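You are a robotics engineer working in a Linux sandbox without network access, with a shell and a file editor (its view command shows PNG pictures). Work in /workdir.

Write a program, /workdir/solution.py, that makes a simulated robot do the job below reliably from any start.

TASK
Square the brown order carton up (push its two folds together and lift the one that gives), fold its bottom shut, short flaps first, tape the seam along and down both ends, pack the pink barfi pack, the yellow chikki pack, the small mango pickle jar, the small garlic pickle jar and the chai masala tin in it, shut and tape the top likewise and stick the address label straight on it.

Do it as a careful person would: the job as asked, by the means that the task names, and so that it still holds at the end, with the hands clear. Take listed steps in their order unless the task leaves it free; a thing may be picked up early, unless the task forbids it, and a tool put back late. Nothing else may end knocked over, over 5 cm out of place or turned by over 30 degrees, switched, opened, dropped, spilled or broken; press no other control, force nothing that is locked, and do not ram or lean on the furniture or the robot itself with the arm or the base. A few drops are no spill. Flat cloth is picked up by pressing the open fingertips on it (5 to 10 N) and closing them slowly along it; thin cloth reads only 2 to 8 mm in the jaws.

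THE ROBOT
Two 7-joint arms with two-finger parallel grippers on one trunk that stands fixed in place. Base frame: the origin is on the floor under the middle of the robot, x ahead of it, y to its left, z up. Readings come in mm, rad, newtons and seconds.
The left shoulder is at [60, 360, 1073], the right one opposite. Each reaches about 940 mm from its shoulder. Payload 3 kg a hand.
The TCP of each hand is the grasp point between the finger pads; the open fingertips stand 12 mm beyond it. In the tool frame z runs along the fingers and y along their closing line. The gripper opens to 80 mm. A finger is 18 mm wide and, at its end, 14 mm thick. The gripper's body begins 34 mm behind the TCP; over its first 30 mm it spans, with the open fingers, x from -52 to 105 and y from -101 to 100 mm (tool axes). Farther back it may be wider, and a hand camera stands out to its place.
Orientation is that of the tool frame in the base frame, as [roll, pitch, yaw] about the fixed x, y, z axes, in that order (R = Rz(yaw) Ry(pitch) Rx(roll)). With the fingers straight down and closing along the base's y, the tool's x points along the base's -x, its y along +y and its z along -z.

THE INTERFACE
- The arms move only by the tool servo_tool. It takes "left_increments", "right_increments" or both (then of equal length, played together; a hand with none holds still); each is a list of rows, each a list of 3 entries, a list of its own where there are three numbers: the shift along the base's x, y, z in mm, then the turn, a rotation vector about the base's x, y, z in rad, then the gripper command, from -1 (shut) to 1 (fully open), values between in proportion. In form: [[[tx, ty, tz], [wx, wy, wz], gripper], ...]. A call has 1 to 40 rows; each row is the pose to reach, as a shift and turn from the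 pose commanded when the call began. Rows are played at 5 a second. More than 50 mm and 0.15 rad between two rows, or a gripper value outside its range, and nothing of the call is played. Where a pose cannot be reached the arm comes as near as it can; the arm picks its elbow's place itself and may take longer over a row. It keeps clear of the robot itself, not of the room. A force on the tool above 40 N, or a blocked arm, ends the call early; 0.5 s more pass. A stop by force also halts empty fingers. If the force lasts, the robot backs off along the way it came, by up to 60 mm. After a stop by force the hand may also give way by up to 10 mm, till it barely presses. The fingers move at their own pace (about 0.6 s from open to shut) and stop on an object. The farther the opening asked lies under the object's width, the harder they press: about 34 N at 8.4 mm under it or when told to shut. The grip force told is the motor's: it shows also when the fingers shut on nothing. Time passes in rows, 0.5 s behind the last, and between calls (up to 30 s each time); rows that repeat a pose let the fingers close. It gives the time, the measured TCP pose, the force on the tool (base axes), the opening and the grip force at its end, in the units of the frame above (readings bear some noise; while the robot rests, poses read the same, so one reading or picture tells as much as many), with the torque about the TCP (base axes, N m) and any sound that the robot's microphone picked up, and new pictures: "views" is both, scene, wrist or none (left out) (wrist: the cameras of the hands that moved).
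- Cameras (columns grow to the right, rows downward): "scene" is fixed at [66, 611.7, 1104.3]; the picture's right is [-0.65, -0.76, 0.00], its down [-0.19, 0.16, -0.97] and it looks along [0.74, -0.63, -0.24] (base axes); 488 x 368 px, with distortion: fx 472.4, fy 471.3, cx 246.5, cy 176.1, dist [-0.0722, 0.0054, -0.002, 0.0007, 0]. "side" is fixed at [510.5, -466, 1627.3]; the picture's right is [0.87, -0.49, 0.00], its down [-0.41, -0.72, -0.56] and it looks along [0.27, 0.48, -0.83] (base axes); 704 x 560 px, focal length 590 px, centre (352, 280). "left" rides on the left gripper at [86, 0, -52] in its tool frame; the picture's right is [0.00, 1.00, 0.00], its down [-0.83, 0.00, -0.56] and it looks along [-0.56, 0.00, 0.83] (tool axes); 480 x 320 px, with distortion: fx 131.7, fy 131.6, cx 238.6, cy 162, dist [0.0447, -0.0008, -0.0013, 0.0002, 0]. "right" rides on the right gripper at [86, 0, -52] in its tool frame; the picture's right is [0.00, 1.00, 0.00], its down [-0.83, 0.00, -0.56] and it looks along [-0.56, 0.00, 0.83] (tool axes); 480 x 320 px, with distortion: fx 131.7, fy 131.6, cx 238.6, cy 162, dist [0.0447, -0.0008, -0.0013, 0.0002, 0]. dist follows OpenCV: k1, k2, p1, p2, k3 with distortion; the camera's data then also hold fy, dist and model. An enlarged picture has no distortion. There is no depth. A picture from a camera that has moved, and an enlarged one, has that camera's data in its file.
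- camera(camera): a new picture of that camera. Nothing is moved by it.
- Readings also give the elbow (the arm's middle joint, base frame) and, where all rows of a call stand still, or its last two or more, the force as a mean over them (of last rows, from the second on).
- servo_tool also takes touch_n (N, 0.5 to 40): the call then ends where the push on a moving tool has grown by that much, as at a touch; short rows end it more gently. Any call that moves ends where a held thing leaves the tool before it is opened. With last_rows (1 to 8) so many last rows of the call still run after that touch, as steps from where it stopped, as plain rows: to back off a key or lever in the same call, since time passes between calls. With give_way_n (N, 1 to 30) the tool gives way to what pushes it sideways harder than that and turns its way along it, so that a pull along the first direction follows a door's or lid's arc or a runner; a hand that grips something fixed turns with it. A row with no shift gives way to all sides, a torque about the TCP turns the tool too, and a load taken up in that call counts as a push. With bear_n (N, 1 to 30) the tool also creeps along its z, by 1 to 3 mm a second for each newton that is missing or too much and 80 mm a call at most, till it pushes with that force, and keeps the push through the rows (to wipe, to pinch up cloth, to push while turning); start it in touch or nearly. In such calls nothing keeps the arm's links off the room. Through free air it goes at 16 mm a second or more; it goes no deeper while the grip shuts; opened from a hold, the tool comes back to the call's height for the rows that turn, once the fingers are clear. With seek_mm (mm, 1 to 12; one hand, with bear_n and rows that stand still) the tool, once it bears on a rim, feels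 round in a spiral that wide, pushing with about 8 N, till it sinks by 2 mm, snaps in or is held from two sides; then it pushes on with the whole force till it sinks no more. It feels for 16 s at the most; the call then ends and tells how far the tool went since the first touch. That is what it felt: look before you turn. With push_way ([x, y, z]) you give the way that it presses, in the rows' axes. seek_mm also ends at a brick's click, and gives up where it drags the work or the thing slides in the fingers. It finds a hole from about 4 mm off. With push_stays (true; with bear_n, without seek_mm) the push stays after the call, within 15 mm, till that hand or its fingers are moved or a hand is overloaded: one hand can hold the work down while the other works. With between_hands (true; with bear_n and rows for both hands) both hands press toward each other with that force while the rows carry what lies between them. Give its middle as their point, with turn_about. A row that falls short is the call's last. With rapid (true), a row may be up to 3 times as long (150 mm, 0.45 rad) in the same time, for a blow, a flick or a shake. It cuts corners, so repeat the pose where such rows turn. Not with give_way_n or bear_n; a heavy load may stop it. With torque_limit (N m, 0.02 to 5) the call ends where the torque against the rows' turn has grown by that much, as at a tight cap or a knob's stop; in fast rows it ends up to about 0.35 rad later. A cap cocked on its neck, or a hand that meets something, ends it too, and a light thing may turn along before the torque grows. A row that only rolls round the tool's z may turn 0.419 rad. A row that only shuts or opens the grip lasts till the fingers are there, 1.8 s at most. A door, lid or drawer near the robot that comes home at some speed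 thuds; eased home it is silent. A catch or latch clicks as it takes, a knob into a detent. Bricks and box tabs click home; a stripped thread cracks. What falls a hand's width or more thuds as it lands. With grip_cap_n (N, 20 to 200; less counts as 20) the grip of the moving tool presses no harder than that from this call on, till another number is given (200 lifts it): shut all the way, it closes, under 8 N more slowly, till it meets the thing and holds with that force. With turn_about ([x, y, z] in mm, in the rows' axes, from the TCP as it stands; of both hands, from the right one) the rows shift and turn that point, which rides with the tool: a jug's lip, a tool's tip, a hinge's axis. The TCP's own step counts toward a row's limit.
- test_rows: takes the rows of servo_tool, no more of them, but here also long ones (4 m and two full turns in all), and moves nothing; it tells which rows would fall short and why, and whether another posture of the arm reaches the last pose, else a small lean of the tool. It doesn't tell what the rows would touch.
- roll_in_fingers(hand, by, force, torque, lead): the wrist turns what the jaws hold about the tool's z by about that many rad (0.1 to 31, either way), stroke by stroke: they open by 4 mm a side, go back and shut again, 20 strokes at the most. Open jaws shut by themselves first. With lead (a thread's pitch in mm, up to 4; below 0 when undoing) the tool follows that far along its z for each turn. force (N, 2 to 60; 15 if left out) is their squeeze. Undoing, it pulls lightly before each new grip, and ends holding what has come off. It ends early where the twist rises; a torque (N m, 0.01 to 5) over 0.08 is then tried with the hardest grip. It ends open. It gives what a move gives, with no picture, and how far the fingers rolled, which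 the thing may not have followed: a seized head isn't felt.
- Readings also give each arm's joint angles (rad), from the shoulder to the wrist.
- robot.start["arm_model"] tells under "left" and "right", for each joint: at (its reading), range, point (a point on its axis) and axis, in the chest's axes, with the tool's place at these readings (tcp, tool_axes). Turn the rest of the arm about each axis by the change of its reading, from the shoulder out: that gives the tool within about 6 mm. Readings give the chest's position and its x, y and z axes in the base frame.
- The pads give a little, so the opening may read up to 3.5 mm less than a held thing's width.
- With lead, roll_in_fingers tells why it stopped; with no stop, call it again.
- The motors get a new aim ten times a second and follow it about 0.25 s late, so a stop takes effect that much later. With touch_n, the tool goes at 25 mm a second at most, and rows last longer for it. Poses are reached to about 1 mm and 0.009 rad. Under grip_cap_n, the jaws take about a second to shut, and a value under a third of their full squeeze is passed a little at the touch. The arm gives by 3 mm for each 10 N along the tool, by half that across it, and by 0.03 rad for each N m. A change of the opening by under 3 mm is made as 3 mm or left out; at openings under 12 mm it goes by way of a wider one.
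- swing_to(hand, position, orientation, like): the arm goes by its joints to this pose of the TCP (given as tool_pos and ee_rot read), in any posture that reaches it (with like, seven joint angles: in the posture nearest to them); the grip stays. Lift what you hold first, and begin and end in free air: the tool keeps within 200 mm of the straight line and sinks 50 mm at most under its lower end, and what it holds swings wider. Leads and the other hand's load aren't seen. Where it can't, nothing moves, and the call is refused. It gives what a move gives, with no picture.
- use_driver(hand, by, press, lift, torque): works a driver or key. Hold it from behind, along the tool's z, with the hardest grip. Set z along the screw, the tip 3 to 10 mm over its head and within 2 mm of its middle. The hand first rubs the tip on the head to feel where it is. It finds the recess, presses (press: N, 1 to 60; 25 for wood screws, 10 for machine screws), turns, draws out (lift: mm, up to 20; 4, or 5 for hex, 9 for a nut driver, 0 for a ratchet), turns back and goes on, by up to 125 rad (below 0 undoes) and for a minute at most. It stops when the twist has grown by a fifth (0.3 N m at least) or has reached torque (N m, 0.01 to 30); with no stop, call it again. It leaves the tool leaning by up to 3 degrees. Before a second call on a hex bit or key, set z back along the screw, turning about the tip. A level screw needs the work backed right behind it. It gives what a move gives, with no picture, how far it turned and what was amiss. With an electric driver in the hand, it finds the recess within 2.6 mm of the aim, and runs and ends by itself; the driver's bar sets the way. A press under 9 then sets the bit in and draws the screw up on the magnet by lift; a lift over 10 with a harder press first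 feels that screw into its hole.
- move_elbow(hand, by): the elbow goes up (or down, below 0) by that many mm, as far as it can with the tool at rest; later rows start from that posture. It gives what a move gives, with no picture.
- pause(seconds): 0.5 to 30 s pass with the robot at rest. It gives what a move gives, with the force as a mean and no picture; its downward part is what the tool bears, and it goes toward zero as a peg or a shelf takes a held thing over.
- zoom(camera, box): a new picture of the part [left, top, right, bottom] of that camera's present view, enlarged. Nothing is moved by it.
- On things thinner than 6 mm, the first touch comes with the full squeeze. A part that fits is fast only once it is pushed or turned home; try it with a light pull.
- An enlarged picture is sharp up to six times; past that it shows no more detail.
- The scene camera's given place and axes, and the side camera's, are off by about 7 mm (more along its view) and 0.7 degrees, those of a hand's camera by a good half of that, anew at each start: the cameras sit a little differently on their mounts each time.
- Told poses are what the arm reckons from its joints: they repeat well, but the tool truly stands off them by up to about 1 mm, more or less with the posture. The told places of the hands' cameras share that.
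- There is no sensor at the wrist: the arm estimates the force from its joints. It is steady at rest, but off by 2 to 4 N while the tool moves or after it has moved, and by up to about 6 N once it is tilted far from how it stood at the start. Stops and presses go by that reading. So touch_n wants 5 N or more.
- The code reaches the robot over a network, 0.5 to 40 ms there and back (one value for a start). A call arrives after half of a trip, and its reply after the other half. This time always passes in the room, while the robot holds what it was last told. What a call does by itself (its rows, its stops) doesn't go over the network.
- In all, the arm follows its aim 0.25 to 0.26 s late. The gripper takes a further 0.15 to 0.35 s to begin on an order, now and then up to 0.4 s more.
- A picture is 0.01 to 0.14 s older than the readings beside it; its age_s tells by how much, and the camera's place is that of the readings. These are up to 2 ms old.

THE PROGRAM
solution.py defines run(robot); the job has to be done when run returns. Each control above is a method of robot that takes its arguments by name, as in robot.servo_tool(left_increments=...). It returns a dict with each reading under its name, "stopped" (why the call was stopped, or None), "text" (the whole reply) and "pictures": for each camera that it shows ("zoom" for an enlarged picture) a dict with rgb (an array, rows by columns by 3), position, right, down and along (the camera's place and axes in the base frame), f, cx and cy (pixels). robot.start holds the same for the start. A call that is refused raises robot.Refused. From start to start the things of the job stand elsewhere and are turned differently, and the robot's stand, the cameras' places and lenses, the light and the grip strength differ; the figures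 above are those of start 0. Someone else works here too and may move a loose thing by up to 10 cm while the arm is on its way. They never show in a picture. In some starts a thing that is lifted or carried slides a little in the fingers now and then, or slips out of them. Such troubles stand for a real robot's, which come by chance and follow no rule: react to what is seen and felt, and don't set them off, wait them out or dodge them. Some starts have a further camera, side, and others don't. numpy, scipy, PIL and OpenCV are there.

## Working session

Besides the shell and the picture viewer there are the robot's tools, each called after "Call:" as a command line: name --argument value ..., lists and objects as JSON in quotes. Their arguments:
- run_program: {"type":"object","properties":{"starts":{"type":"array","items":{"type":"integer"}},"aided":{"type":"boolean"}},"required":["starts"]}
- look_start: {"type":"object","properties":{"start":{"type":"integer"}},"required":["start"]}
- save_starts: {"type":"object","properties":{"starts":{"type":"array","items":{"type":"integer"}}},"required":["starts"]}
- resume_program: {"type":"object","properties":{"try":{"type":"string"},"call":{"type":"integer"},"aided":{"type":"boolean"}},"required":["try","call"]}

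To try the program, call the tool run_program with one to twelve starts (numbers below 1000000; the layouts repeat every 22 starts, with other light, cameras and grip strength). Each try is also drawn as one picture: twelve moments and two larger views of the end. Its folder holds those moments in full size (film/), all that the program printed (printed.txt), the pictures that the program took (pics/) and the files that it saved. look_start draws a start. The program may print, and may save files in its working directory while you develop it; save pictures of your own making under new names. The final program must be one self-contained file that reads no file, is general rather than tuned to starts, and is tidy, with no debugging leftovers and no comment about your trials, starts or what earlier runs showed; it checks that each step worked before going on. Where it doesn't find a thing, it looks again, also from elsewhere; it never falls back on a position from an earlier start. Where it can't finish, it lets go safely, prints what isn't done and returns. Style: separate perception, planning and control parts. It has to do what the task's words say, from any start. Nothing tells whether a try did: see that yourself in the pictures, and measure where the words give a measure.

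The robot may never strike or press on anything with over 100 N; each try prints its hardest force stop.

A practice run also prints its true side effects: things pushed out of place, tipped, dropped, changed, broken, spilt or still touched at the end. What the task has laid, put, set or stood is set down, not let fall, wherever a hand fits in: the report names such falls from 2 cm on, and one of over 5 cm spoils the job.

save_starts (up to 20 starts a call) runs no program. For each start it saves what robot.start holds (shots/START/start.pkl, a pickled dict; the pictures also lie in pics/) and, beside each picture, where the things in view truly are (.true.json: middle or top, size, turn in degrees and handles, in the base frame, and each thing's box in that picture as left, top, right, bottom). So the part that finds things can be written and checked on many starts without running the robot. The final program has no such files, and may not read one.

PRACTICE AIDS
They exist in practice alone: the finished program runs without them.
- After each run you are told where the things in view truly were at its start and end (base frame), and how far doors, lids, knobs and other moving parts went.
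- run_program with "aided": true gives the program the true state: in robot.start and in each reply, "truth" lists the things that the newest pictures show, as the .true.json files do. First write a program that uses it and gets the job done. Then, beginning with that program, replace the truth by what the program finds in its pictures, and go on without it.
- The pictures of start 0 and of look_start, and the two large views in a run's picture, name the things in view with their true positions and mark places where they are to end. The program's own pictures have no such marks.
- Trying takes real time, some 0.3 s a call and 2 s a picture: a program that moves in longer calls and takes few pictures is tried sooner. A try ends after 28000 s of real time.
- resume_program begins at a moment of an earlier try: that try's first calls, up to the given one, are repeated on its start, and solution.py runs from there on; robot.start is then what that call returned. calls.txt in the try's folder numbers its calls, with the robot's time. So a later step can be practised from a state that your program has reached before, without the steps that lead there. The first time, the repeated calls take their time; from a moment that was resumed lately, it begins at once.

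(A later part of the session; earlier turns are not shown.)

```bash
cd /workdir; cat src/a_head.py src/d_plan.py
```

```text
"""Makes up, packs, seals and labels the brown order carton.

Lengths are in mm, angles in degrees, forces in N, all in the base frame unless a
carton frame is named (x along the seam away from the robot, y to its left, z up).
The file has four parts: shapes, perception, planning and control; the job comes last.
"""
import itertools
from dataclasses import dataclass, field, replace

import cv2
import numpy as np
from scipy.optimize import least_squares
from scipy.spatial.transform import Rotation

# ======================================================================== shapes

X, Y, Z = np.eye(3)
HANDS = ("left", "right")
SIDE = {"left": 1, "right": -1}

TABLE = 740.0                       # height of the table's top
BOARD = 3.5                         # thickness of the card
HALF_LONG, HALF_WIDE = 120.0, 85.0  # inside of the carton
HALF_HIGH = 50.0                    # middle of the walls to the long flaps' hinges
FLAP = 86.0
FAR, LEFT, NEAR, RIGHT = range(4)   # order of a carton's flaps


class Trouble(Exception):
    """A step didn't go as it should."""


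def vec(*values):
    return np.array(values, float)


def unit(v):
    return np.asarray(v, float) / np.linalg.norm(v)


def sind(angle):
    return np.sin(np.radians(angle))


def cosd(angle):
    return np.cos(np.radians(angle))


def rot(axis, angle):
    return Rotation.from_rotvec(unit(axis) * np.radians(angle)).as_matrix()


def turn_between(a, b):
    """Rotation vector (rad) that takes orientation a to b."""
    return Rotation.from_matrix(b @ a.T).as_rotvec()


def wrap(angle, period=360.0):
    return (angle + period / 2) % period - period / 2


def frame(z, x):
    """Orientation with the given z axis and its x axis as near to x as can be."""
    z = unit(z)
    x = unit(x - z * (x @ z))
    return np.column_stack([x, np.cross(z, x), z])


def block(xs, ys, zs):
    return np.array(list(itertools.product(xs, ys, zs)), float)


def drum(x, y, radius, zs, sides=24):
    angles = np.arange(sides) * 360 / sides
    return np.array([(x + radius * cosd(a), y + radius * sind(a), z) for z in zs for a in angles])


@dataclass
class Pose:
    """Where a hand's TCP is, how the hand is turned, and its opening (None: as it is)."""
    point: np.ndarray
    axes: np.ndarray
    width: float = None

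    def shifted(self, shift):
        return replace(self, point=self.point + shift)

    def raised(self, height):
        return self.shifted(height * Z)

    def opened(self, width):
        return replace(self, width=width)


@dataclass
class Place:
    """A frame on the table: its origin and its turn about the vertical."""
    x: float
    y: float
    yaw: float

    @property
    def xy(self):
        return vec(self.x, self.y)

    @property
    def axes(self):
        return rot(Z, self.yaw)

    def world(self, points):
        return np.asarray(points, float) @ self.axes.T + vec(self.x, self.y, TABLE)

    def local(self, points):
        return (np.asarray(points, float) - vec(self.x, self.y, TABLE)) @ self.axes

    def pose(self, point, axes, width=None, about=(0, 0, 0)):
        """The pose that has the point about (in the tool frame) at that point of this frame."""
        return Pose(self.world(point - axes @ vec(*about)), self.axes @ axes, width)

    def shifted(self, x=0.0, y=0.0, yaw=0.0):
        return Place(*self.world((x, y, 0))[:2], self.yaw + yaw)

    def toward(self, other, share):
        return Place(*(self.xy + (other.xy - self.xy) * share), self.yaw + (other.yaw - self.yaw) * share)

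    def off(self, other):
        """Distance to another place; a degree counts as 2 mm."""
        return float(np.hypot(np.linalg.norm(self.xy - other.xy), 2 * (self.yaw - other.yaw)))


LYING = np.column_stack([Y, Z, X])
STANDING = np.eye(3)
ON_END = rot(Y, 90)


@dataclass
class Carton:
    """The carton, placed by the middle of its walls. Flap angles run from 0 (open) to 90 (shut)."""
    place: Place
    stance: np.ndarray
    skew: float = 90.0              # angle between the walls; about 2 when flat
    upper: np.ndarray = field(default_factory=lambda: np.zeros(4))
    lower: float = 0.0

    def panels(self):
        """Walls and flaps as convex parts, about the middle of the walls."""
        along, across = HALF_LONG * X, HALF_WIDE * vec(-cosd(self.skew), sind(self.skew), 0)
        walls, flaps = [], []
        for side, (middle, half) in enumerate(((along, across), (across, -along),
                                               (-along, -across), (-across, along))):
            way = unit(half)
            out = vec(way[1], -way[0], 0)
            length = np.linalg.norm(half)
            hinge = HALF_HIGH - (0 if side in (LEFT, RIGHT) else BOARD)
            walls.append(middle + block((-length, length), (0, BOARD), (-hinge, hinge)) @ [way, out, Z])
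            for end, angle in ((1, self.upper[side]), (-1, self.lower)):
                tip = end * Z * cosd(angle) - out * sind(angle)
                face = out * cosd(angle) + end * Z * sind(angle)
                sheet = block((BOARD - length, length - BOARD), (0, BOARD), (0, FLAP))
                flaps.append(middle + end * hinge * Z + sheet @ [way, face, tip])
        return np.array(walls + flaps) @ self.stance.T

    def with_flap(self, side, angle):
        return replace(self, upper=np.where(np.arange(4) == side, angle, self.upper))

    @property
    def middle(self):
        """Height of the middle of the walls over the table."""
        return -self.panels()[..., 2].min()

    @property
    def rim(self):
        """Height of the upper long flaps' hinges over the table."""
        return self.middle + HALF_HIGH

    @property
    def top(self):
        """Height of the shut upper flaps over the table."""
        return self.rim + BOARD

    def parts(self):
        panels = self.panels()
        return list(self.place.world(panels - panels[..., 2].min() * Z))


@dataclass(eq=False)
class Thing:
    """A rigid thing on the table: convex parts in its own frame, and the colour it is known by."""
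    name: str
    colour: str
    shape: list
    place: Place = None

    @property
    def size(self):
        return np.ptp(np.vstack(self.shape), axis=0)

    @property
    def is_round(self):
        return len(self.shape[0]) > 8

    def parts(self):
        return [self.place.world(part) for part in self.shape]


def pack(name, colour, length, width, height):
    return Thing(name, colour, [block((-length / 2, length / 2), (-width / 2, width / 2), (0, height))])


def jar(name, colour, height):
    return Thing(name, colour, [drum(0, 0, 27, (0, height))])


def job_things():
    """The goods in the order of packing, the tape gun (about its grip point) and the label."""
    goods = [jar("mango pickle jar", "orange", 43), jar("chai masala tin", "green", 42),
             pack("barfi pack", "pink", 100, 55, 36), pack("chikki pack", "yellow", 90, 50, 30),
             jar("garlic pickle jar", "red", 43)]
    gun = Thing("tape gun", "red", [block((-105, 26), (-11, 11), (18, 40)), drum(84, 27, 54, (5, 53)),
                                    drum(190, -33, 12, (2, 56), 12)])
    label = Thing("address label", "white", [block((-57, 57), (-38, 38), (74.8, 75))])
    return goods, gun, label


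def feeder_under(label):
    return Thing("label feeder", "dark", [block((-33, 85), (-60, 60), (0, 75))], label.place)


# ====================================================================== planning
# A station is a dict of poses, by hand, that are to be reached at the same time.

TIPS = (0, 0, 12)                   # the fingertips in the tool frame
LENS = (86, 0, -52)                 # the hand's camera
SNUG = 21                           # so far along the tape gun's handle, a finger lies against its roll
ROLLER = (SNUG - 190, -33, -2)      # the gun's roller when it is held there
DOWN = frame(-Z, -X)                # fingers down, camera toward the robot
CAMERA_LEFT, CAMERA_RIGHT = rot(Z, -90) @ DOWN, rot(Z, 90) @ DOWN
TABLE_TOP = Place(0, 0, 0)
REST = {"left": TABLE_TOP.pose((520, 300, 340), CAMERA_LEFT), "right": TABLE_TOP.pose((520, -380, 340), CAMERA_RIGHT)}
LANE = 29.5                         # how far off the seam a hand fits in the carton, camera and all
LABEL_ASIDE = -43                   # the label goes beside the tape
HAND_BODY = np.vstack([
    block((-19, 0, 19), np.linspace(-100, 100, 15), (-34, -58, -83, -108)),
    block((-52, -29), (-17, 17), (-44, -80)),
    [(x, y, z) for x, z in ((100, -51), (113, -70), (93, -84), (80, -64)) for y in (-12, 12)],
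    drum(0, 0, 45, (-110, -145, -180, -215, -250), 12)])


def hand_points(pose):
    half = (80 if pose.width is None else pose.width) / 2
    fingers = [(x, side * (half + y), z) for side in (-1, 1) for x in (-9, 9)
               for y, z in ((0, 12), (14, 12), (14, -6), (26, -25))]
    return np.vstack([fingers, HAND_BODY]) @ pose.axes.T + pose.point


def footprint(carton, place):
    half = carton.panels().reshape(-1, 3).max(axis=0)
    return place.world(border(half[0], half[1], 0, 15))


def as_thing(carton, place):
    """The carton at a place as one solid block."""
    corners = carton.panels().reshape(-1, 3)
    half, height = corners.max(axis=0), np.ptp(corners[:, 2])
    return Thing("carton", "card", [block((-half[0], half[0]), (-half[1], half[1]), (0, height))], place)


def clearance(points, things):
    """Least distance from points to the things, each part of which counts as a solid column."""
    points, least = points[points[:, 2] < TABLE + 300], 100.0
    for thing in things if len(points) else ():
        local = thing.place.local(points)
        for part in thing.shape:
            low, high = part.min(axis=0), part.max(axis=0)
            away, half = np.abs(local - (low + high) / 2)[:, :2], (high - low)[:2] / 2
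            if len(part) > 8:
                beside = np.linalg.norm(away, axis=1) - half[0]
            else:
                beside = (away - half).max(axis=1)
            least = min(least, np.maximum(beside, local[:, 2] - high[2]).min())
    return least


def reach_to_spare(hand, pose):
    """How much farther the arm could stretch."""
    fingers = pose.axes[:, 2]
    wrist = pose.point - 207 * fingers - vec(60, 360 * SIDE[hand], 1073)
    return 700 - np.linalg.norm(wrist - 88 * unit(wrist - fingers * (wrist @ fingers)))


def within_reach(hand, pose):
    """The pose, drawn back toward the robot as far as the arm needs."""
    while reach_to_spare(hand, pose) < 20:
        pose = pose.shifted(-10 * X)
    return pose


def room(stations, things):
    """The least that is to spare at these stations, in reach or to the things."""
    poses = [entry for station in stations for entry in station.items()]
    return min(min(reach_to_spare(*entry) for entry in poses) + 5,
               clearance(np.vstack([hand_points(pose) for _, pose in poses]), things))


def choose(options, room_of, enough=10):
    """The first option that has room enough, else the one with the most."""
    best, most = None, -np.inf
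    for option in options:
        spare = room_of(option)
        if spare >= enough:
            return option
        if spare > most:
            best, most = option, spare
    if most < 0:
        raise Trouble("there is no room for the hands")
    return best


def places(xs, ys, yaws, near):
    """A grid of places, those nearest to a given one first."""
    return sorted((Place(*values) for values in block(xs, ys, yaws)), key=near.off)


def looking(target, heading, back, height):
    """The pose from which the camera sees a target along a heading, from so far back and so high over it."""
    place = Place(target[0], target[1], heading)
    pitch = np.degrees(np.arctan2(back, height)) - 17
    return place.pose((-back, 0, target[2] - TABLE + height), rot(Y, -pitch) @ DOWN, about=LENS)


def survey_stations(higher):
    """Views of the whole table from both hands."""
    spots = (((600, 280, 320, 0), (600, -60, 290, 0)), ((690, 300, 320, -90), (700, -60, 220, 170)),
             ((680, 120, 260, -90), (690, -230, 260, 90)), ((700, -20, 220, -180), (650, -400, 310, 0)),
             ((600, 0, 290, 0), (790, -330, 310, 0)))
    return [{hand: TABLE_TOP.pose(spot[:3], rot(Z, spot[3]) @ DOWN).raised(higher) for hand, spot in zip(HANDS, pair)}
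            for pair in spots]


def carton_views(carton):
    """Stations from which both hands see the carton: the usual one, then others."""
    top = np.vstack(carton.parts())[:, 2].max()
    middle = vec(*carton.place.xy, (TABLE + top) / 2)
    height = max(top + 200, TABLE + 330) - middle[2]
    return [{"left": looking(middle, -76 + turn, 230, height + lift), "right": looking(middle, 99 + turn, 228, height + lift)}
            for turn, lift in ((0, 0), (25, 40), (-15, 80))]


def thing_views(thing, higher):
    """Poses from which a hand sees a thing: the goods from straight above, the rest from two sides."""
    corners = np.vstack(thing.parts())
    top = vec(*(corners.min(axis=0) + corners.max(axis=0))[:2] / 2, corners[:, 2].max())
    sights = {"tape gun": ((0, 120, 220), (70, 90, 220)), "address label": ((0, 160, 170), (50, 140, 190))}
    return [looking(top, heading, back, height + higher) for heading, back, height in sights.get(thing.name, [(180, 0, 200)])]


def folds_pushed(base, angle, gap=0):
    """Both hands at the folds of the lying carton, whose lower wall is at base, with its walls at that angle."""
    def ease(angles, values):
        return np.interp(angle, angles, values)

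    press = ease((2, 10, 20, 35, 90), (14, 11, 5, 1.5, 1)) - gap
    heave = ease((12, 30, 65, 80), (0, 1.8, 1.8, 0))
    fold = HALF_LONG * Y + rot(X, -heave) @ vec(0, -2 * (HALF_LONG + HALF_WIDE * cosd(angle)) - BOARD * sind(angle),
                                                BOARD + 2 * HALF_WIDE * sind(angle))
    lean = ease((40, 65), (0, 14))
    axes = rot(X, -lean) @ CAMERA_LEFT
    tip, stub = axes @ vec(-9, 0, 12), axes @ vec(-52, 0, -44)
    height = 2 + 18 * sind(lean) - tip[2] + ease((72, 85), (0, 6))
    slant = angle + heave
    aside = max(ease((2, 45), (-1.5, 2.5)) - tip[1],
                (BOARD - (height + stub[2] - BOARD) * cosd(slant)) / sind(slant) - stub[1])
    return {"left": base.pose((0, HALF_LONG + aside - press, height), axes, 48),
            "right": base.pose(fold + vec(0, press - 9, ease((2, 30), (4.5, 3))), CAMERA_RIGHT, 48)}


def wall_pushed(base, angle, below):
    """The right hand on the rising end wall of the lying carton, so far below its upper fold."""
    arm = 2 * HALF_WIDE - below
    point = vec(0, 2 - HALF_LONG - arm * cosd(angle) - BOARD * sind(angle), BOARD + arm * sind(angle))
    return base.pose(point, rot(X, 10) @ CAMERA_RIGHT, about=(-9, 0, 12))


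def upper_wall_led(base, angle, press=4):
    """The left hand on the upper wall of the lying carton, with its walls at that angle."""
    point = vec(0, 50 - 2 * HALF_WIDE * cosd(angle), 2 * BOARD + (2 * HALF_WIDE - press) * sind(angle))
    return base.pose(point, CAMERA_LEFT, 48, TIPS)


def base_of(carton):
    return carton.place.shifted(0, HALF_WIDE * cosd(carton.skew))


def clamp(carton, target, grip, share, gap=0, lift=0):
    """Both hands holding the carton between them, that share through a quarter turn that ends at target.

    The grip point is given from the carton's middle; the top turns away from the robot.
    """
    corners = carton.panels().reshape(-1, 3)
    half = (HALF_LONG if carton.stance is LYING else HALF_WIDE) - 3 + gap
    turn = rot(Y, 90 * share)
    point = turn @ grip + (lift - (corners @ turn.T)[:, 2].min()) * Z
    place = carton.place.toward(target, share)
    return {hand: place.pose(point + side * half * Y, turn @ frame(-side * Y, -X), 40, TIPS) for hand, side in SIDE.items()}


def turn_room(carton, target, grip, things):
    stations = [clamp(carton, target, grip, share, gap, lift)
                for share, gap, lift in ((0, 18, 0), (0, 0, 0), (0.15, 0, 12), (0.3, 0, 12), (0.6, 0, 12), (1, 18, 0))]
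    return room(stations, things)


STAND_GRIP, FLIP_GRIPS = vec(0, 0, 42), (vec(0, 0, -5), vec(-38, 0, 0))


def plan_standing(carton, things):
    """Where to stand the squared carton up."""
    options = places((660, 675, 690), (-110, -95, -80, -65, -50), (0,), Place(690, -65, 0))
    return choose(options, lambda target: turn_room(carton, target, STAND_GRIP, things))


def drag_way(start, target):
    """First along x, then to the side."""
    return [replace(start, x=target.x), target]


def plan_squaring(carton, things, may_drag):
    """Where to square the flat carton up, and how far to slide it to the right on the way."""
    def room_at(place):
        base = base_of(replace(carton, place=place))
        corner, _ = drag_way(carton.place, place)
        swept = [footprint(carton, between) for between in (corner, corner.toward(place, 0.5), place)]
        return min(room([folds_pushed(base, carton.skew, 24), folds_pushed(base, max(40, carton.skew))], things),
                   clearance(np.vstack(swept), [thing for thing in things if thing.colour != "white"]) + 6)

    def room_slid(place, slide):
        base = base_of(replace(carton, place=place)).shifted(0, -slide)
        stations = [folds_pushed(base, angle) for angle in (40, 52, 65, 90)] + [{"left": upper_wall_led(base, 131)}]
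        return min(room(stations, things), turn_room(Carton(base, LYING), Place(680, base.y, 0), STAND_GRIP, things))

    def slides(place):
        return sorted(np.arange(0, 171, 12), key=lambda slide: abs(place.y + HALF_WIDE - slide + 70))[:7]

    def room_in_all(place):
        spare = room_at(place)
        return spare if spare < 0 else min(spare, max(room_slid(place, slide) for slide in slides(place)))

    options = [carton.place]
    if may_drag:
        options += places(np.arange(592, 701, 18), np.arange(-100, -19, 16), (-12, -6, 0), replace(carton.place, yaw=0))
    place = choose(options, room_in_all)
    return place, choose(slides(place), lambda slide: room_slid(place, slide), 14)


def flap_edge(angle, half, slip):
    """Fingertips on the edge of a flap at that angle: how far from the carton's middle, how high over the hinge."""
    arm = FLAP - np.interp(angle, (30, 70), (2.5, 0))
    return (half - arm * sind(angle) + BOARD * (cosd(angle) - 0.5) + np.interp(angle, (60, 90), (0, slip)),
            arm * cosd(angle) + BOARD * sind(angle))


def on_short_flap(carton, side, angle):
    out, up = flap_edge(angle, HALF_LONG, 6) if angle <= 90 else (42, (BOARD + 64 * cosd(angle)) / sind(angle))
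    lean = np.interp(angle, (20, 60), (12, 0)) if side == FAR else 0
    point = vec(out if side == FAR else -out, LANE - 9, carton.rim - BOARD + up)
    return carton.place.pose(point, rot(X, lean) @ CAMERA_RIGHT, 0, (9, 0, 12))


def on_long_flap(carton, side, angle):
    out, up = flap_edge(angle, HALF_WIDE, 12)
    sign, lean, axes = (1, 35, CAMERA_LEFT) if side == LEFT else (-1, 20, CAMERA_RIGHT)
    up += 9 * sind(lean) * np.interp(angle, (0, 60), (0.6, 1))
    return carton.place.pose((0, sign * out, carton.rim + up), rot(X, -sign * lean) @ axes, 80, TIPS)


def pinching(carton, place):
    """The right hand on the upright right long flap of a carton at that place."""
    return place.pose((0, -HALF_WIDE - BOARD / 2, carton.rim + FLAP - 16), rot(Z, 180) @ DOWN)


def taping(carton, x, z, angle):
    """The right hand with the gun's roller at x along the seam and z over it; the gun rises at that angle."""
    return carton.place.pose((x, 0, carton.top + z), frame(Y, vec(cosd(angle), 0, sind(angle))), about=ROLLER)


def plan_work_place(upright, things):
    """A place where the carton can be taped and turned over and, if upright, packed."""
    def room_at(place):
        carton = Carton(place, STANDING, lower=90 * upright)
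        stations = [{"right": taping(carton, 144, -55, 70)}, {"right": on_short_flap(carton, FAR, 0)}][:1 + upright]
        if upright:
            stations += [{"left": carton.place.pose((35, -LANE, 30), CAMERA_LEFT)}]
            before = Carton(place, ON_END, upper=np.full(4, 90))
        else:
            before = replace(carton, upper=np.full(4, 90))
        return min(room(stations, things), turn_room(before, before.place, FLIP_GRIPS[upright], things),
                   clearance(footprint(carton, place), things) - 15)

    best = Place(670, -62, -20)
    return choose(places(best.x + np.arange(-20, 11, 5), best.y + np.arange(-32, 17, 8), (-24, -20), best), room_at)


def grip_height(thing):
    return max(thing.size[2] - 18, thing.size[2] / 2) + TIPS[2]


def grasping(thing, place, turn, pitch=0, offset=0):
    """The left hand about one of the goods at a place: turned about the vertical, then pitched away from the robot."""
    return place.pose((offset, 0, grip_height(thing)), rot(Y, -pitch) @ rot(Z, turn) @ DOWN, thing.size[1] + 22)


def plan_grasp(thing, others, pitches):
    """How to take one of the goods, with the first of the pitches that does: place, turn, pitch and offset."""
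    if thing.is_round:
        options = [(replace(thing.place, yaw=yaw), turn, pitch, 0) for pitch in pitches
                   for yaw in (0, -30, 30, -60, 60, -90) for turn in ((0,) if pitch else (-180, 0))]
    else:
        options = [(thing.place, turn, pitch, offset) for pitch in pitches
                   for offset in ((0, -15) if pitch else (0,)) for turn in (-180, 0)]

    def room_for(option):
        pose = grasping(thing, *option)
        return min(room([{"left": pose}, {"left": pose.raised(60)}], others), hand_points(pose)[:, 2].min() - TABLE)

    return choose(options, room_for, 8)


def plan_stopover(thing, grasp, others):
    """A free place, nearer to the robot, for a pack that can't be taken from straight above."""
    def room_at(place):
        outline_points = place.world(border(*thing.size[:2] / 2, 0, 6))
        stations = [{"left": grasping(thing, place, *grasp[1:])}, {"left": grasping(thing, place, -180)}]
        return min(room(stations, others), clearance(outline_points, others))

    options = places(np.arange(640, 801, 20), np.arange(220, 401, 20), (0,), replace(thing.place, x=760))
    return choose(options, room_at, 14)


@dataclass
class Slot:
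    """Where one of the goods is set down in the carton; one set down off the middle is pushed to that end."""
    x: float
    side: int                       # 1 left of the seam, -1 right of it
    lean: float = 0

    @property
    def y(self):
        return self.side * (LANE + 52 * (1 - cosd(self.lean)) + 44 * sind(self.lean))

    def pose(self, carton, x, z, width=None, roll=0, inward=0):
        axes = rot(Y, roll) @ rot(X, self.side * self.lean) @ (CAMERA_RIGHT if self.side > 0 else CAMERA_LEFT)
        return carton.place.pose((x, self.y - self.side * inward, z), axes, width)

    def way_in(self, carton):
        """Down between the flaps, swerving so that neither side of the hand lands on an edge."""
        swerves = ((250, -6), (155, -6), (135, 4), (100, 0)) if self.lean else ((250, 8), (138, 8), (120, 0))
        return [self.pose(carton, 0, z, inward=inward) for z, inward in swerves]


def plan_packing(goods):
    """The goods in order, each with its slot: two jars at the near end, the barfi at the far one, the rest between."""
    jars = sorted((thing for thing in goods if thing.is_round), key=lambda thing: -thing.place.x)
    packs = sorted((thing for thing in goods if not thing.is_round), key=lambda thing: -thing.size[0])
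    return list(zip(jars[:2] + packs + jars[2:],
                    (Slot(-17, -1), Slot(-17, 1), Slot(17, 1), Slot(0, 1), Slot(0, -1, 20))))


def gun_grasp(gun, along=SNUG, width=52):
    return gun.place.pose((along, 0, 27), DOWN, width)


def label_held(place, point, pitch, width=None):
    """The right hand with its fingers one above the other and their tips at a point."""
    return place.pose(point, frame(vec(cosd(pitch), 0, -sind(pitch)), -Y), width, TIPS)


def label_grasp(label):
    return label_held(label.place, (-43, 0, 85), 38, 40)


def plan_labelling(carton, label, things):
    """A place for the shut carton that leaves the way to the label free."""
    grasp = label_grasp(label)
    way = [grasp.shifted(-back * grasp.axes[:, 2]) for back in (0, 25, 50)]

    def room_at(place):
        return min(clearance(np.vstack([hand_points(pose) for pose in way]), [as_thing(carton, place)]),
                   clearance(footprint(carton, place), things))

    return choose([carton.place] + places((650, 670), np.arange(-60, 101, 20), (-12, 0), carton.place), room_at, 15)
```

```bash
cd /workdir; cat src/b_perc.py src/c_find.py; cat dev/ed.py dev/mont.py
```

```text
# ==================================================================== perception

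TABLE_TINT = vec(-0.17, 0.21)       # log(R/G), log(B/G) of the table under white light
COLOURS = {                         # ranges of hue and of saturation in that plane
    "card": ((-88, -42), (0.17, 1.3)),
    "floor": ((-40, -5), (0.17, 0.62)),
    "orange": ((-68, -38), (0.52, 9)),
    "red": ((-28, 9), (0.62, 9)),
    "pink": ((12, 50), (0.45, 9)),
    "green": ((-175, -105), (0.22, 9)),
    "yellow": ((-98, -71), (0.8, 9)),
}


def ramp(value, low, high):
    return np.clip((value - low) / (high - low), 0, 1)


class Camera:
    """What is learnt about a hand's camera: how it sits on its mount, and its colour cast."""

    def __init__(self):
        self.mount = np.zeros(6)    # shift (mm) and turn (degrees) in the camera's own axes
        self.cast = None


class View:
    """One picture with its geometry and its colour classes."""

    def __init__(self, picture, camera):
        self.camera = camera
        self.told_position = np.array(picture["position"], float)
        self.told_axes = np.column_stack([picture[k] for k in ("right", "down", "along")])
        self.focal = vec(picture["f"], picture.get("fy", picture["f"]))
        self.centre = vec(picture["cx"], picture["cy"])
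        self.dist = np.array(picture.get("dist", np.zeros(5)), float)
        self.rgb = np.asarray(picture["rgb"], np.float32)
        logs = np.log(cv2.GaussianBlur(self.rgb, (0, 0), 0.8) + 4)
        tint = logs[..., [0, 2]] - logs[..., 1:2]
        if camera.cast is None:
            blue = (tint[..., 1] - tint[..., 0])[:len(tint) * 5 // 8]
            table = blue > np.percentile(blue, 95) - 0.15
            camera.cast = np.median(tint[:len(blue)][table], axis=0) - TABLE_TINT
        self.tint = (tint - camera.cast).astype(np.float32)
        self.light = logs[..., 1]
        self.maps = {}

    @property
    def position(self):
        return self.told_position + self.told_axes @ self.camera.mount[:3]

    @property
    def axes(self):
        return self.told_axes @ Rotation.from_rotvec(np.radians(self.camera.mount[3:])).as_matrix()

    def project(self, points):
        """Pixels of points; those behind or far beside the camera land outside the picture."""
        local = (np.asarray(points, float) - self.position) @ self.axes
        flat = local[..., :2] / np.maximum(local[..., 2:], 1e-3)
        flat = np.clip(flat, -3, 3)
        x, y = flat[..., 0], flat[..., 1]
        k1, k2, p1, p2, k3 = self.dist
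        r = x * x + y * y
        gain = 1 + r * (k1 + r * (k2 + r * k3))
        bent = np.stack([x * gain + 2 * p1 * x * y + p2 * (r + 2 * x * x),
                         y * gain + p1 * (r + 2 * y * y) + 2 * p2 * x * y], axis=-1)
        return np.where(local[..., 2:] > 1, bent * self.focal + self.centre - 0.5, -1e4)

    def holds(self, pixels, margin=2):
        """Whether pixels lie in the picture and above the hand's own fingers."""
        height, width = self.light.shape
        end = vec(width, min(height, self.centre[1] + 0.33 * self.focal[1]))
        return np.all((pixels > margin) & (pixels < end - 1 - margin), axis=-1)

    @staticmethod
    def read(image, pixels):
        """Image values at an array of pixels; zero outside the picture."""
        flat = pixels.reshape(-1, 2).astype(np.float32)
        rows = -(-len(flat) // 1024)
        grid = np.resize(flat, (rows, 1024, 2))
        values = cv2.remap(image, grid, None, cv2.INTER_LINEAR)
        return values.reshape(rows * 1024, *image.shape[2:])[:len(flat)].reshape(pixels.shape[:-1] + image.shape[2:])

    def shows(self, colour):
        """For each pixel, from 0 to 1, how surely it has that colour."""
        if colour not in self.maps:
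            self.maps[colour] = self._classify(colour).astype(np.float32)
        return self.maps[colour]

    def _classify(self, colour):
        if colour.startswith("not "):
            return 1 - self.shows(colour[4:])
        red, blue = self.tint[..., 0], self.tint[..., 1]
        hue, saturation = np.degrees(np.arctan2(blue, red)), np.hypot(red, blue)
        if colour == "table":
            return ramp(saturation, 0.06, 0.14) * ramp(np.abs(wrap(hue - 129)), 55, 35)
        if colour == "white":
            table = self.shows("table") > 0.9
            level = np.median(self.light[table] if table.any() else self.light)
            return ramp(saturation, 0.2, 0.12) * ramp(self.light - level, 0.05, 0.25)
        (low, high), (least, most) = COLOURS[colour]
        return (ramp(hue, low - 4, low + 4) * ramp(hue, high + 4, high - 4)
                * ramp(saturation, 0.85 * least, 1.15 * least) * ramp(saturation, 1.1 * most, 0.9 * most))


def outline(view, parts, spacing):
    """Points on the outline of convex parts as seen in a view.

    Returns for each point its weights on the parts' stacked corners as (first, second,
    share), its pixel and its outward normal in the picture.
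    """
    eye, corners = view.position, np.vstack(parts)
    shadow = (corners[:, :2] - eye[:2]) * 300 / np.maximum(eye[2] - corners[:, 2:], 5)
    starts = np.cumsum([0] + [len(part) for part in parts])
    rings = [a + cv2.convexHull(shadow[a:b].astype(np.float32), returnPoints=False).ravel()
             for a, b in zip(starts, starts[1:])]
    first, second, share = [], [], []
    for ring in rings:
        for i, j in zip(ring, np.roll(ring, -1)):
            count = int(np.linalg.norm(corners[i] - corners[j]) / spacing + 0.5)
            first += [i] * count
            second += [j] * count
            share += list((np.arange(count) + 0.5) / max(count, 1))
    first, second, share = np.array(first), np.array(second), np.array(share)[:, None]
    points = corners[first] * (1 - share) + corners[second] * share
    tangent = shadow[second] - shadow[first]
    outward = tangent[:, ::-1] * (1, -1) / np.maximum(np.linalg.norm(tangent, axis=1, keepdims=True), 1e-6)
    drop = np.maximum(eye[2] - points[:, 2:], 5)
    here = (points[:, :2] - eye[:2]) * 300 / drop
    free = np.ones(len(points), bool)
    for ring, gap in itertools.product(rings, (0.3, 5.0)):
        edge = np.roll(shadow[ring], -1, axis=0) - shadow[ring]
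        reach = (here + gap * outward)[:, None] - shadow[ring]
        free &= (edge[:, 0] * reach[..., 1] - edge[:, 1] * reach[..., 0] < 0).any(axis=1)
    pixels = view.project(points)
    way = view.project(points + 0.02 * (corners[second] - corners[first])) - pixels
    normals = way[:, ::-1] * (1, -1) / np.maximum(np.linalg.norm(way, axis=1, keepdims=True), 1e-6)
    outside = view.project(points + np.c_[outward, np.zeros(len(points))]) - pixels
    normals *= np.sign((normals * outside).sum(axis=1, keepdims=True))
    keep = free & view.holds(pixels, 5)
    return (first[keep], second[keep], share[keep]), pixels[keep], normals[keep]


def find_edges(view, pixels, normals, inside, outside, reach):
    """Searches along the normals for the step from one colour to the other: offsets, and where found."""
    offsets = np.arange(-np.ceil(reach) - 5, np.ceil(reach) + 5.1, 0.5)
    lines = pixels[:, None] + offsets[:, None] * normals[:, None]
    inner, outer = view.read(view.shows(inside), lines), view.read(view.shows(outside), lines)
    index = np.arange(10, len(offsets) - 10)
    step = (np.minimum(inner[:, index - 4], inner[:, index - 6])
            * np.minimum(outer[:, index + 4], outer[:, index + 6]))
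    best = index[np.argmax(step - 0.25 * np.abs(offsets[index]) / reach, axis=1)]
    rows = np.arange(len(pixels))[:, None]
    aside = normals[:, None, ::-1] * (1, -1)
    rgb = sum(view.read(view.rgb, lines + k * aside) for k in (-1, 0, 1))
    contrast = rgb[rows, best[:, None] - 6] - rgb[rows, best[:, None] + 6]
    contrast = contrast if inside == "white" else contrast - contrast.mean(axis=2, keepdims=True)
    signal = (rgb * contrast).sum(axis=2)
    window = best[:, None] + np.arange(-7, 8)
    slope = signal[rows, window - 1] - signal[rows, window + 1]
    weight = np.maximum(slope - 0.4 * slope.max(axis=1, keepdims=True), 0) + 1e-9
    return (offsets[window] * weight).sum(axis=1) / weight.sum(axis=1), step[rows[:, 0], best - 10] > 0.4


def fit_outline(build, start, spread, views, inside, outside="table", spacing=9, reaches=(14, 7, 3, 2)):
    """Fits the values that build() makes parts from to the outlines in the views.

    Returns the values, their standard errors and the share of the outline that was matched.
    """
    start, spread = np.array(start, float), np.array(spread, float)
    values, errors, matched = start, spread, 0.0
    for reach in reaches:
        parts = build(values)
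        seen, total = [], 0
        for view in views:
            weights, pixels, normals = outline(view, parts, spacing)
            if len(pixels):
                scale = view.focal[0] / np.linalg.norm(np.vstack(parts).mean(axis=0) - view.position)
                offsets, found = find_edges(view, pixels, normals, inside, outside, max(2, reach * scale))
                edges = pixels + offsets[:, None] * normals
                seen.append((view, [w[found] for w in weights], edges[found], normals[found], max(0.5, scale * reach / 4)))
                total += len(pixels)

        def misfit(v):
            corners = np.vstack(build(v))
            gaps = [((view.project(corners[i] * (1 - t) + corners[j] * t) - edges) * normals).sum(axis=1) / noise
                    for view, (i, j, t), edges, normals, noise in seen]
            gaps = np.concatenate(gaps + [[]])
            return np.r_[np.sign(gaps) * np.sqrt(np.log1p(gaps ** 2)), (v - start) / spread]

        result = least_squares(lambda v: misfit(values + v), np.zeros(len(values)), max_nfev=12,
                               x_scale=np.minimum(spread, 3), diff_step=None)
        values = values + result.x
        errors = np.sqrt(np.diag(np.linalg.inv(result.jac.T @ result.jac)))
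        matched = np.sum(np.abs(result.fun[:-len(values)]) < 1.3) / max(total, 1)
    build(values)
    return values, errors, matched


def evidence(views, colour, points):
    """How well points show a colour, as the mean over the views that hold them."""
    total, count = 0.0, 0.0
    for view in views:
        pixels = view.project(points)
        held = view.holds(pixels)
        total, count = total + held * view.read(view.shows(colour), pixels), count + held
    return total / np.maximum(count, 1)


def search(views, marks, around, spans, step, turn):
    """The place near a given one where the marks, (colour, points, weight) each, are seen best."""
    for steps in ((step, step, turn), (step / 3, step / 3, turn / 3)):
        xs, ys, yaws = (np.arange(-int(span / s), int(span / s) + 1) * s for span, s in zip(spans, steps))
        shifts = block(xs, ys, [0])
        scores = np.array([sum(weight * evidence(views, colour, around.shifted(yaw=yaw).world(points) + shifts[:, None]).mean(axis=1)
                               for colour, points, weight in marks) for yaw in yaws])
        scores -= 1e-4 * (np.linalg.norm(shifts, axis=1) + np.abs(yaws)[:, None])
        i, j = np.unravel_index(np.argmax(scores), scores.shape)
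        around = Place(*(around.xy + shifts[j, :2]), around.yaw + yaws[i])
        spans = (step, step, min(turn, spans[2]))
    return around, scores[i, j]


def border(half_x, half_y, height, count=4):
    """Points along a level rectangle."""
    along = np.linspace(-1, 1, count)
    return np.unique(np.vstack([block(along, (-1, 1), [1]), block((-1, 1), along, [1])]), axis=0) * (half_x, half_y, height)


def marks_of(thing):
    """Where a thing shows its colour from above, and where beside it that colour ends."""
    top = np.vstack(thing.shape)[:, 2].max()
    if len(thing.shape) > 1:
        return [("red", block(np.linspace(-100, 15, 7), [0], [40]), 0.4), ("red", drum(84, 27, 28, [53], 8), 0.3),
                ("orange", drum(84, 27, 46, [53], 8), 0.3), ("red", block((-90, -50), (-32, 32), [40]), -0.5)]
    if thing.is_round:
        return [(thing.colour, np.vstack([drum(0, 0, r, [top], 8) for r in (13, 22)]), 1.0),
                (thing.colour, drum(0, 0, 42, [top], 12), -1.0)]
    x, y = thing.size[:2] / 2
    return [(thing.colour, border(x - 5, y - 5, top, 5), 1.0), (thing.colour, border(x + 12, y + 12, top, 5), -0.8)]


def find_thing(views, thing, around, spans):
    """The place of a thing within the spans (x, y, yaw) about a place, or None."""
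    spans = (*spans[:2], 0 if thing.is_round and len(thing.shape) == 1 else spans[2])
    place, score = search(views, marks_of(thing), around, spans, 12, 12)
    if score < 0.3:
        return None
    colours = ("white", "not white") if thing.colour == "white" else ("not table", "table")
    values, errors, matched = fit_outline(lambda v: replace(thing, place=Place(*v)).parts(),
                                          (place.x, place.y, place.yaw), (8, 8, 6 if spans[2] else 0.1),
                                          views, *colours, spacing=5, reaches=(8, 4, 2))
    return Place(*values) if matched > 0.35 and errors[:2].max() < 2 else None


def find_packed(views, thing, around):
    """The place of one of the goods on the carton's floor, or None."""
    lifted = replace(thing, shape=[part + 2 * BOARD * Z for part in thing.shape])
    place, score = search(views, marks_of(lifted), around, (100, 60, 0), 9, 12)
    return place if score > 0.3 else None


def carton_marks(carton):
    """Points spread over the carton's panels, in its place's frame."""
    corners = carton.place.local(np.array(carton.parts())).reshape(-1, 2, 2, 2, 3).mean(axis=2)
    shares = np.array([(1 - s, s) for s in (0.06, 0.5, 0.94)])
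    points = np.einsum("ia,jb,pabk->pijk", shares, shares, corners).reshape(-1, 3)
    return [("card", points, 1.0), ("table", points, -0.5)]


def calibrate(views, cameras):
    """Finds the flat carton in views of both hands, and with it how their cameras sit."""
    flat = Carton(Place(700, -40, 0), LYING, skew=2)
    place, score = search(views, carton_marks(flat), flat.place, (160, 160, 30), 20, 6)

    def build(values):
        for camera, mount in zip(cameras, values[3:].reshape(-1, 6)):
            camera.mount = mount
        return replace(flat, place=Place(*values[:3])).parts()

    values, _, matched = fit_outline(build, np.r_[place.x, place.y, place.yaw, np.zeros(12)],
                                     [30, 30, 8] + [3, 3, 3, 0.4, 0.4, 0.4] * 2, views, "card",
                                     reaches=(20, 12, 6, 3, 2))
    return replace(flat, place=Place(*values[:3])) if score > 0.6 and matched > 0.55 else None


def cover(views, carton):
    """Area of card less area of anything else, in pixels, that the carton would hide in the views."""
    total = 0.0
    for view in views:
        mask = np.zeros(view.light.shape, np.uint8)
        for pixels in view.project(np.array(carton.parts())):
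            if pixels.min() > -5e3:
                cv2.fillConvexPoly(mask, cv2.convexHull((pixels * 8).astype(np.int32)), 1, shift=3)
        rows = int(view.centre[1] + 0.33 * view.focal[1])
        total += (2 * view.shows("card")[:rows] - 1)[mask[:rows] > 0].sum()
    return total


def swing_flaps(views, carton):
    """The carton with each upper flap at the angle at which it covers the card in the views best."""
    for side in range(4):
        angles = np.r_[carton.upper[side], np.arange(-40, 91, 5)]
        scores = np.array([cover(views, carton.with_flap(side, angle)) for angle in angles])
        if scores.max() > scores[0] + 60 * len(views):
            carton = carton.with_flap(side, angles[np.argmax(scores)])
    return carton


def find_carton(views, expected):
    """The carton as it is, starting from how it is expected; None where it doesn't look like that."""
    loose_flaps, loose_walls = expected.stance is STANDING, expected.stance is LYING and expected.skew > 10
    place, score = search(views, carton_marks(expected), expected.place, (130, 130, 18), 16, 6)
    carton = replace(expected, place=place)
    spread = [10, 10, 5, 6 if loose_walls else 0.3] + [10 if loose_flaps else 1] * 4

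    def build(values):
        return replace(expected, place=Place(*values[:3]), skew=values[3], upper=values[4:])

    def refine(start, reaches):
        values, errors, matched = fit_outline(
            lambda v: build(v).parts(), np.r_[start.place.xy, start.place.yaw, start.skew, start.upper],
            spread, views, "card", "not card", reaches=reaches)
        return build(values), errors, matched

    carton, _, _ = refine(carton, (16, 8, 4))
    carton, errors, matched = refine(swing_flaps(views, carton) if loose_flaps else carton, (6, 3, 2))
    return carton if score > 0.5 and matched > 0.45 and errors[:3].max() < 1.5 else None
import glob
def sub(old,new,count=1):
    hits=[f for f in sorted(glob.glob('/workdir/src/[a-z]_*.py')) if old in open(f).read()]
    assert len(hits)==1,(len(hits),old[:70])
    s=open(hits[0]).read(); assert count==0 or s.count(old)==count,(s.count(old),old[:70])
    open(hits[0],'w').write(s.replace(old,new))
def between(a,b,new):
    """replace from the start of a up to (not including) b"""
    hits=[f for f in sorted(glob.glob('/workdir/src/[a-z]_*.py')) if a in open(f).read()]
    assert len(hits)==1,(len(hits),a[:70])
    s=open(hits[0]).read(); assert s.count(a)==1,a; i=s.index(a); j=s.index(b,i+len(a)) if b else len(s)
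    open(hits[0],'w').write(s[:i]+new+s[j:])
import sys,glob,cv2,numpy as np
# usage: mont.py run cols width pattern/indices
run=sorted(glob.glob('/workdir/runs/*'))[-1] if sys.argv[1]=='-' else glob.glob(f'/workdir/runs/{sys.argv[1]}*')[0]
cols=int(sys.argv[2]); W=int(sys.argv[3])
fs=sorted(f for f in glob.glob(run+'/pics/*.png') if not f.split('/')[-1].startswith('000'))
if len(sys.argv)>4:
    a=sys.argv[4]
    if a.startswith('film'): 
        fs=sorted(glob.glob(run+'/film/*.*g')); 
        if len(sys.argv)>5: fs=[fs[int(i)] for i in sys.argv[5].split(',')]
    elif ':' in a: fs=eval(f'fs[{a}]')
    elif a[0].isalpha(): fs=[f for f in fs if a in f.split('/')[-1]]
    else: fs=[fs[int(i)] for i in a.split(',')]
ims=[]
for f in fs:
    im=cv2.imread(f); im=cv2.resize(im,(W,int(W*im.shape[0]/im.shape[1])),interpolation=cv2.INTER_AREA if W<im.shape[1] else cv2.INTER_CUBIC)
    cv2.putText(im,f.split('/')[-1][:-4],(3,14),0,.5,(0,255,255),1); ims.append(im)
rows=[]
for i in range(0,len(ims),cols):
    r=ims[i:i+cols]; H=max(x.shape[0] for x in r)
    r=[np.pad(x,((0,H-x.shape[0]),(0,0),(0,0))) for x in r]+[np.zeros((H,W,3),np.uint8)]*(cols-len(r))
    rows.append(np.hstack(r))
cv2.imwrite('/tmp/a.png',np.vstack(rows)); print(run,len(fs))
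```

```bash
cd /workdir/runs; grep -n "^#2[6-9] \|^#30 \|!!" 071_start5/log.txt | cut -c1-420; echo; grep -n "^#3[3-6] \|!!" 065_start0/log.txt | cut -c1-520; echo; grep -n "cut_tape\|tape_near" 071_start0/log.txt | cut -c1-220 | tail -22; grep -n "cut_tape" 065_start11/log.txt 070_start5/log.txt | cut -c1-240
```

```text
29:#27 t46 travel>lift l[ 668.3   76.2 1059.7] F[-2.3  0.2 -1.6] w79.9 r[ 721.  -180.5 1059.4] F[-0.3 -1.5  0. ] w79.9 
30:#28 t48 square_up>travel l[698.  174.2 813.7] F[-1.2 -1.9 -0.9] w47.9 r[ 704.  -272.5  814.1] F[ 0.  -1.1  0.9] w47.9 
31:#29 t50 g>square_up l[697.7 172.5 753.3] F[-1.8 -0.1  0.1] w47.9 r[ 703.7 -270.3  754.7] F[-0.1 -0.3  0.3] w47.9 stopped in row 5 (left hand): the force on the tool passed its limit at 40 N (the readings are from after the stop); the commanded pose is now the measured one
32:!! stopped in row 5 (left hand): the force on the tool passed its limit at 40 N (the readings are from after the stop); the commanded pose is now the measured one

35:#33 t65 g>square_up l[663.9  86.2 761.8] F[-0.5  2.9 -2.8] w48.1 r[ 663.7 -210.1  910.3] F[-1.2 -6.3 -1.6] w48.1 
36:#34 t67 g>square_up r[ 664.  -210.8  878.3] F[-1.  -7.4 -1.9] w48.1 
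37:#35 t69 g>square_up r[ 664.4 -210.1  867.5] F[-0.8 -4.4 -0.3] w48.1 stopped in row 7 (right hand): the force on the tool passed its limit at 40 N (the readings are from after the stop); the commanded pose is now the measured one
38:!! stopped in row 7 (right hand): the force on the tool passed its limit at 40 N (the readings are from after the stop); the commanded pose is now the measured one

148:#147 t390 tape>tape_near_end l[716.1  -9.6 979.9] F[ 1.1  1.6 -2.6] w79.8 
149:#148 t391 tape_near_end>hold_down l[715.7  -9.6 947. ] F[ 1.8 -1.2 -3. ] w79.8 
151:#150 t402 tape_near_end>roll r[385.1  45.8 984.6] F[-1.  -1.  -6.3] w21.9 M[0.48, 0.3, 0.01] 
152:#151 t403 tape_near_end>feel r[386.6  45.2 985. ] F[-0.6 -0.9 -6.4] w21.9 M[0.4, 0.3, -0.04] 
153:#152 t404 tape_near_end>feel r[390.1  44.  984.5] F[-0.7 -0.9 -5.7] w21.9 M[0.28, 0.35, -0.05] 
154:#153 t405 tape_near_end>feel r[390.8  44.3 984.2] F[-3.6  0.4 -5.9] w21.9 M[0.32, 0.54, -0.06] 
155:#154 t408 tape_near_end>roll r[392.1  43.2 929.6] F[-7.5  0.5 -4.5] w21.9 M[0.35, 0.77, 0.03] heard: rip, rip
156:#155 t412 cut_tape>roll r[433.8  27.8 986.2] F[-5.1  0.5 -5.7] w22.3 M[0.43, 0.78, -0.16] 
157:#156 t414 cut_tape>roll r[449.4  21.9 999.9] F[-4.8  1.6 -6.4] w22.3 M[0.37, 0.6, -0.25] 
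158:#157 t415 cut_tape>roll r[ 457.2   19.7 1007.1] F[-6.1  2.7 -2.3] w22.3 M[0.28, 0.62, -0.15] 
159:#158 t416 cut_tape>roll r[ 462.7   18.2 1012.3] F[-10.    4.1   0.9] w22.3 M[0.25, 0.9, -0.04] 
160:#159 t417 cut_tape>roll r[ 469.1   16.3 1017.9] F[-14.8   4.9   4.4] w22.5 M[0.21, 0.93, -0.25] 
161:#160 t420 cut_tape>roll r[437.5  26.4 985.9] F[-3.2 -1.  -5.5] w22.5 M[0.44, 0.67, 0.07] 
162:#161 t422 cut_tape>roll r[452.3  21.1 999.8] F[-3.1 -0.4 -5. ] w22.5 M[0.26, 0.76, -0.02] 
163:#162 t423 cut_tape>roll r[ 459.8   18.9 1007.5] F[-8.5  2.7 -3.3] w22.5 M[0.36, 0.73, -0.21] 
164:#163 t424 cut_tape>roll r[ 464.8   17.5 1012.8] F[-13.6   2.4   0.1] w22.5 M[0.4, 0.83, -0.15] 
165:#164 t425 cut_tape>roll r[ 471.1   16.3 1018.1] F[-15.7   3.4   3.1] w22.8 M[0.4, 0.86, 0.0] 
166:#165 t428 cut_tape>roll r[439.4  25.7 986. ] F[-3.4 -0.2 -6.3] w23.0 M[0.67, 0.6, 0.22] 
167:#166 t430 cut_tape>roll r[ 454.8   20.1 1000. ] F[-2.   0.6 -6.1] w23.0 M[0.39, 0.56, 0.02] 
168:#167 t431 cut_tape>roll r[ 461.3   18.7 1007.5] F[-8.8  4.2 -3.1] w23.0 M[0.53, 0.72, 0.03] 
169:#168 t432 cut_tape>roll r[ 466.7   17.7 1012.9] F[-13.5   4.5   2. ] w23.0 M[0.41, 1.03, -0.09] 
170:#169 t433 cut_tape>roll r[ 473.9   15.3 1019.3] F[-15.8   3.6   6.5] w23.5 M[0.41, 0.75, -0.04] 
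```

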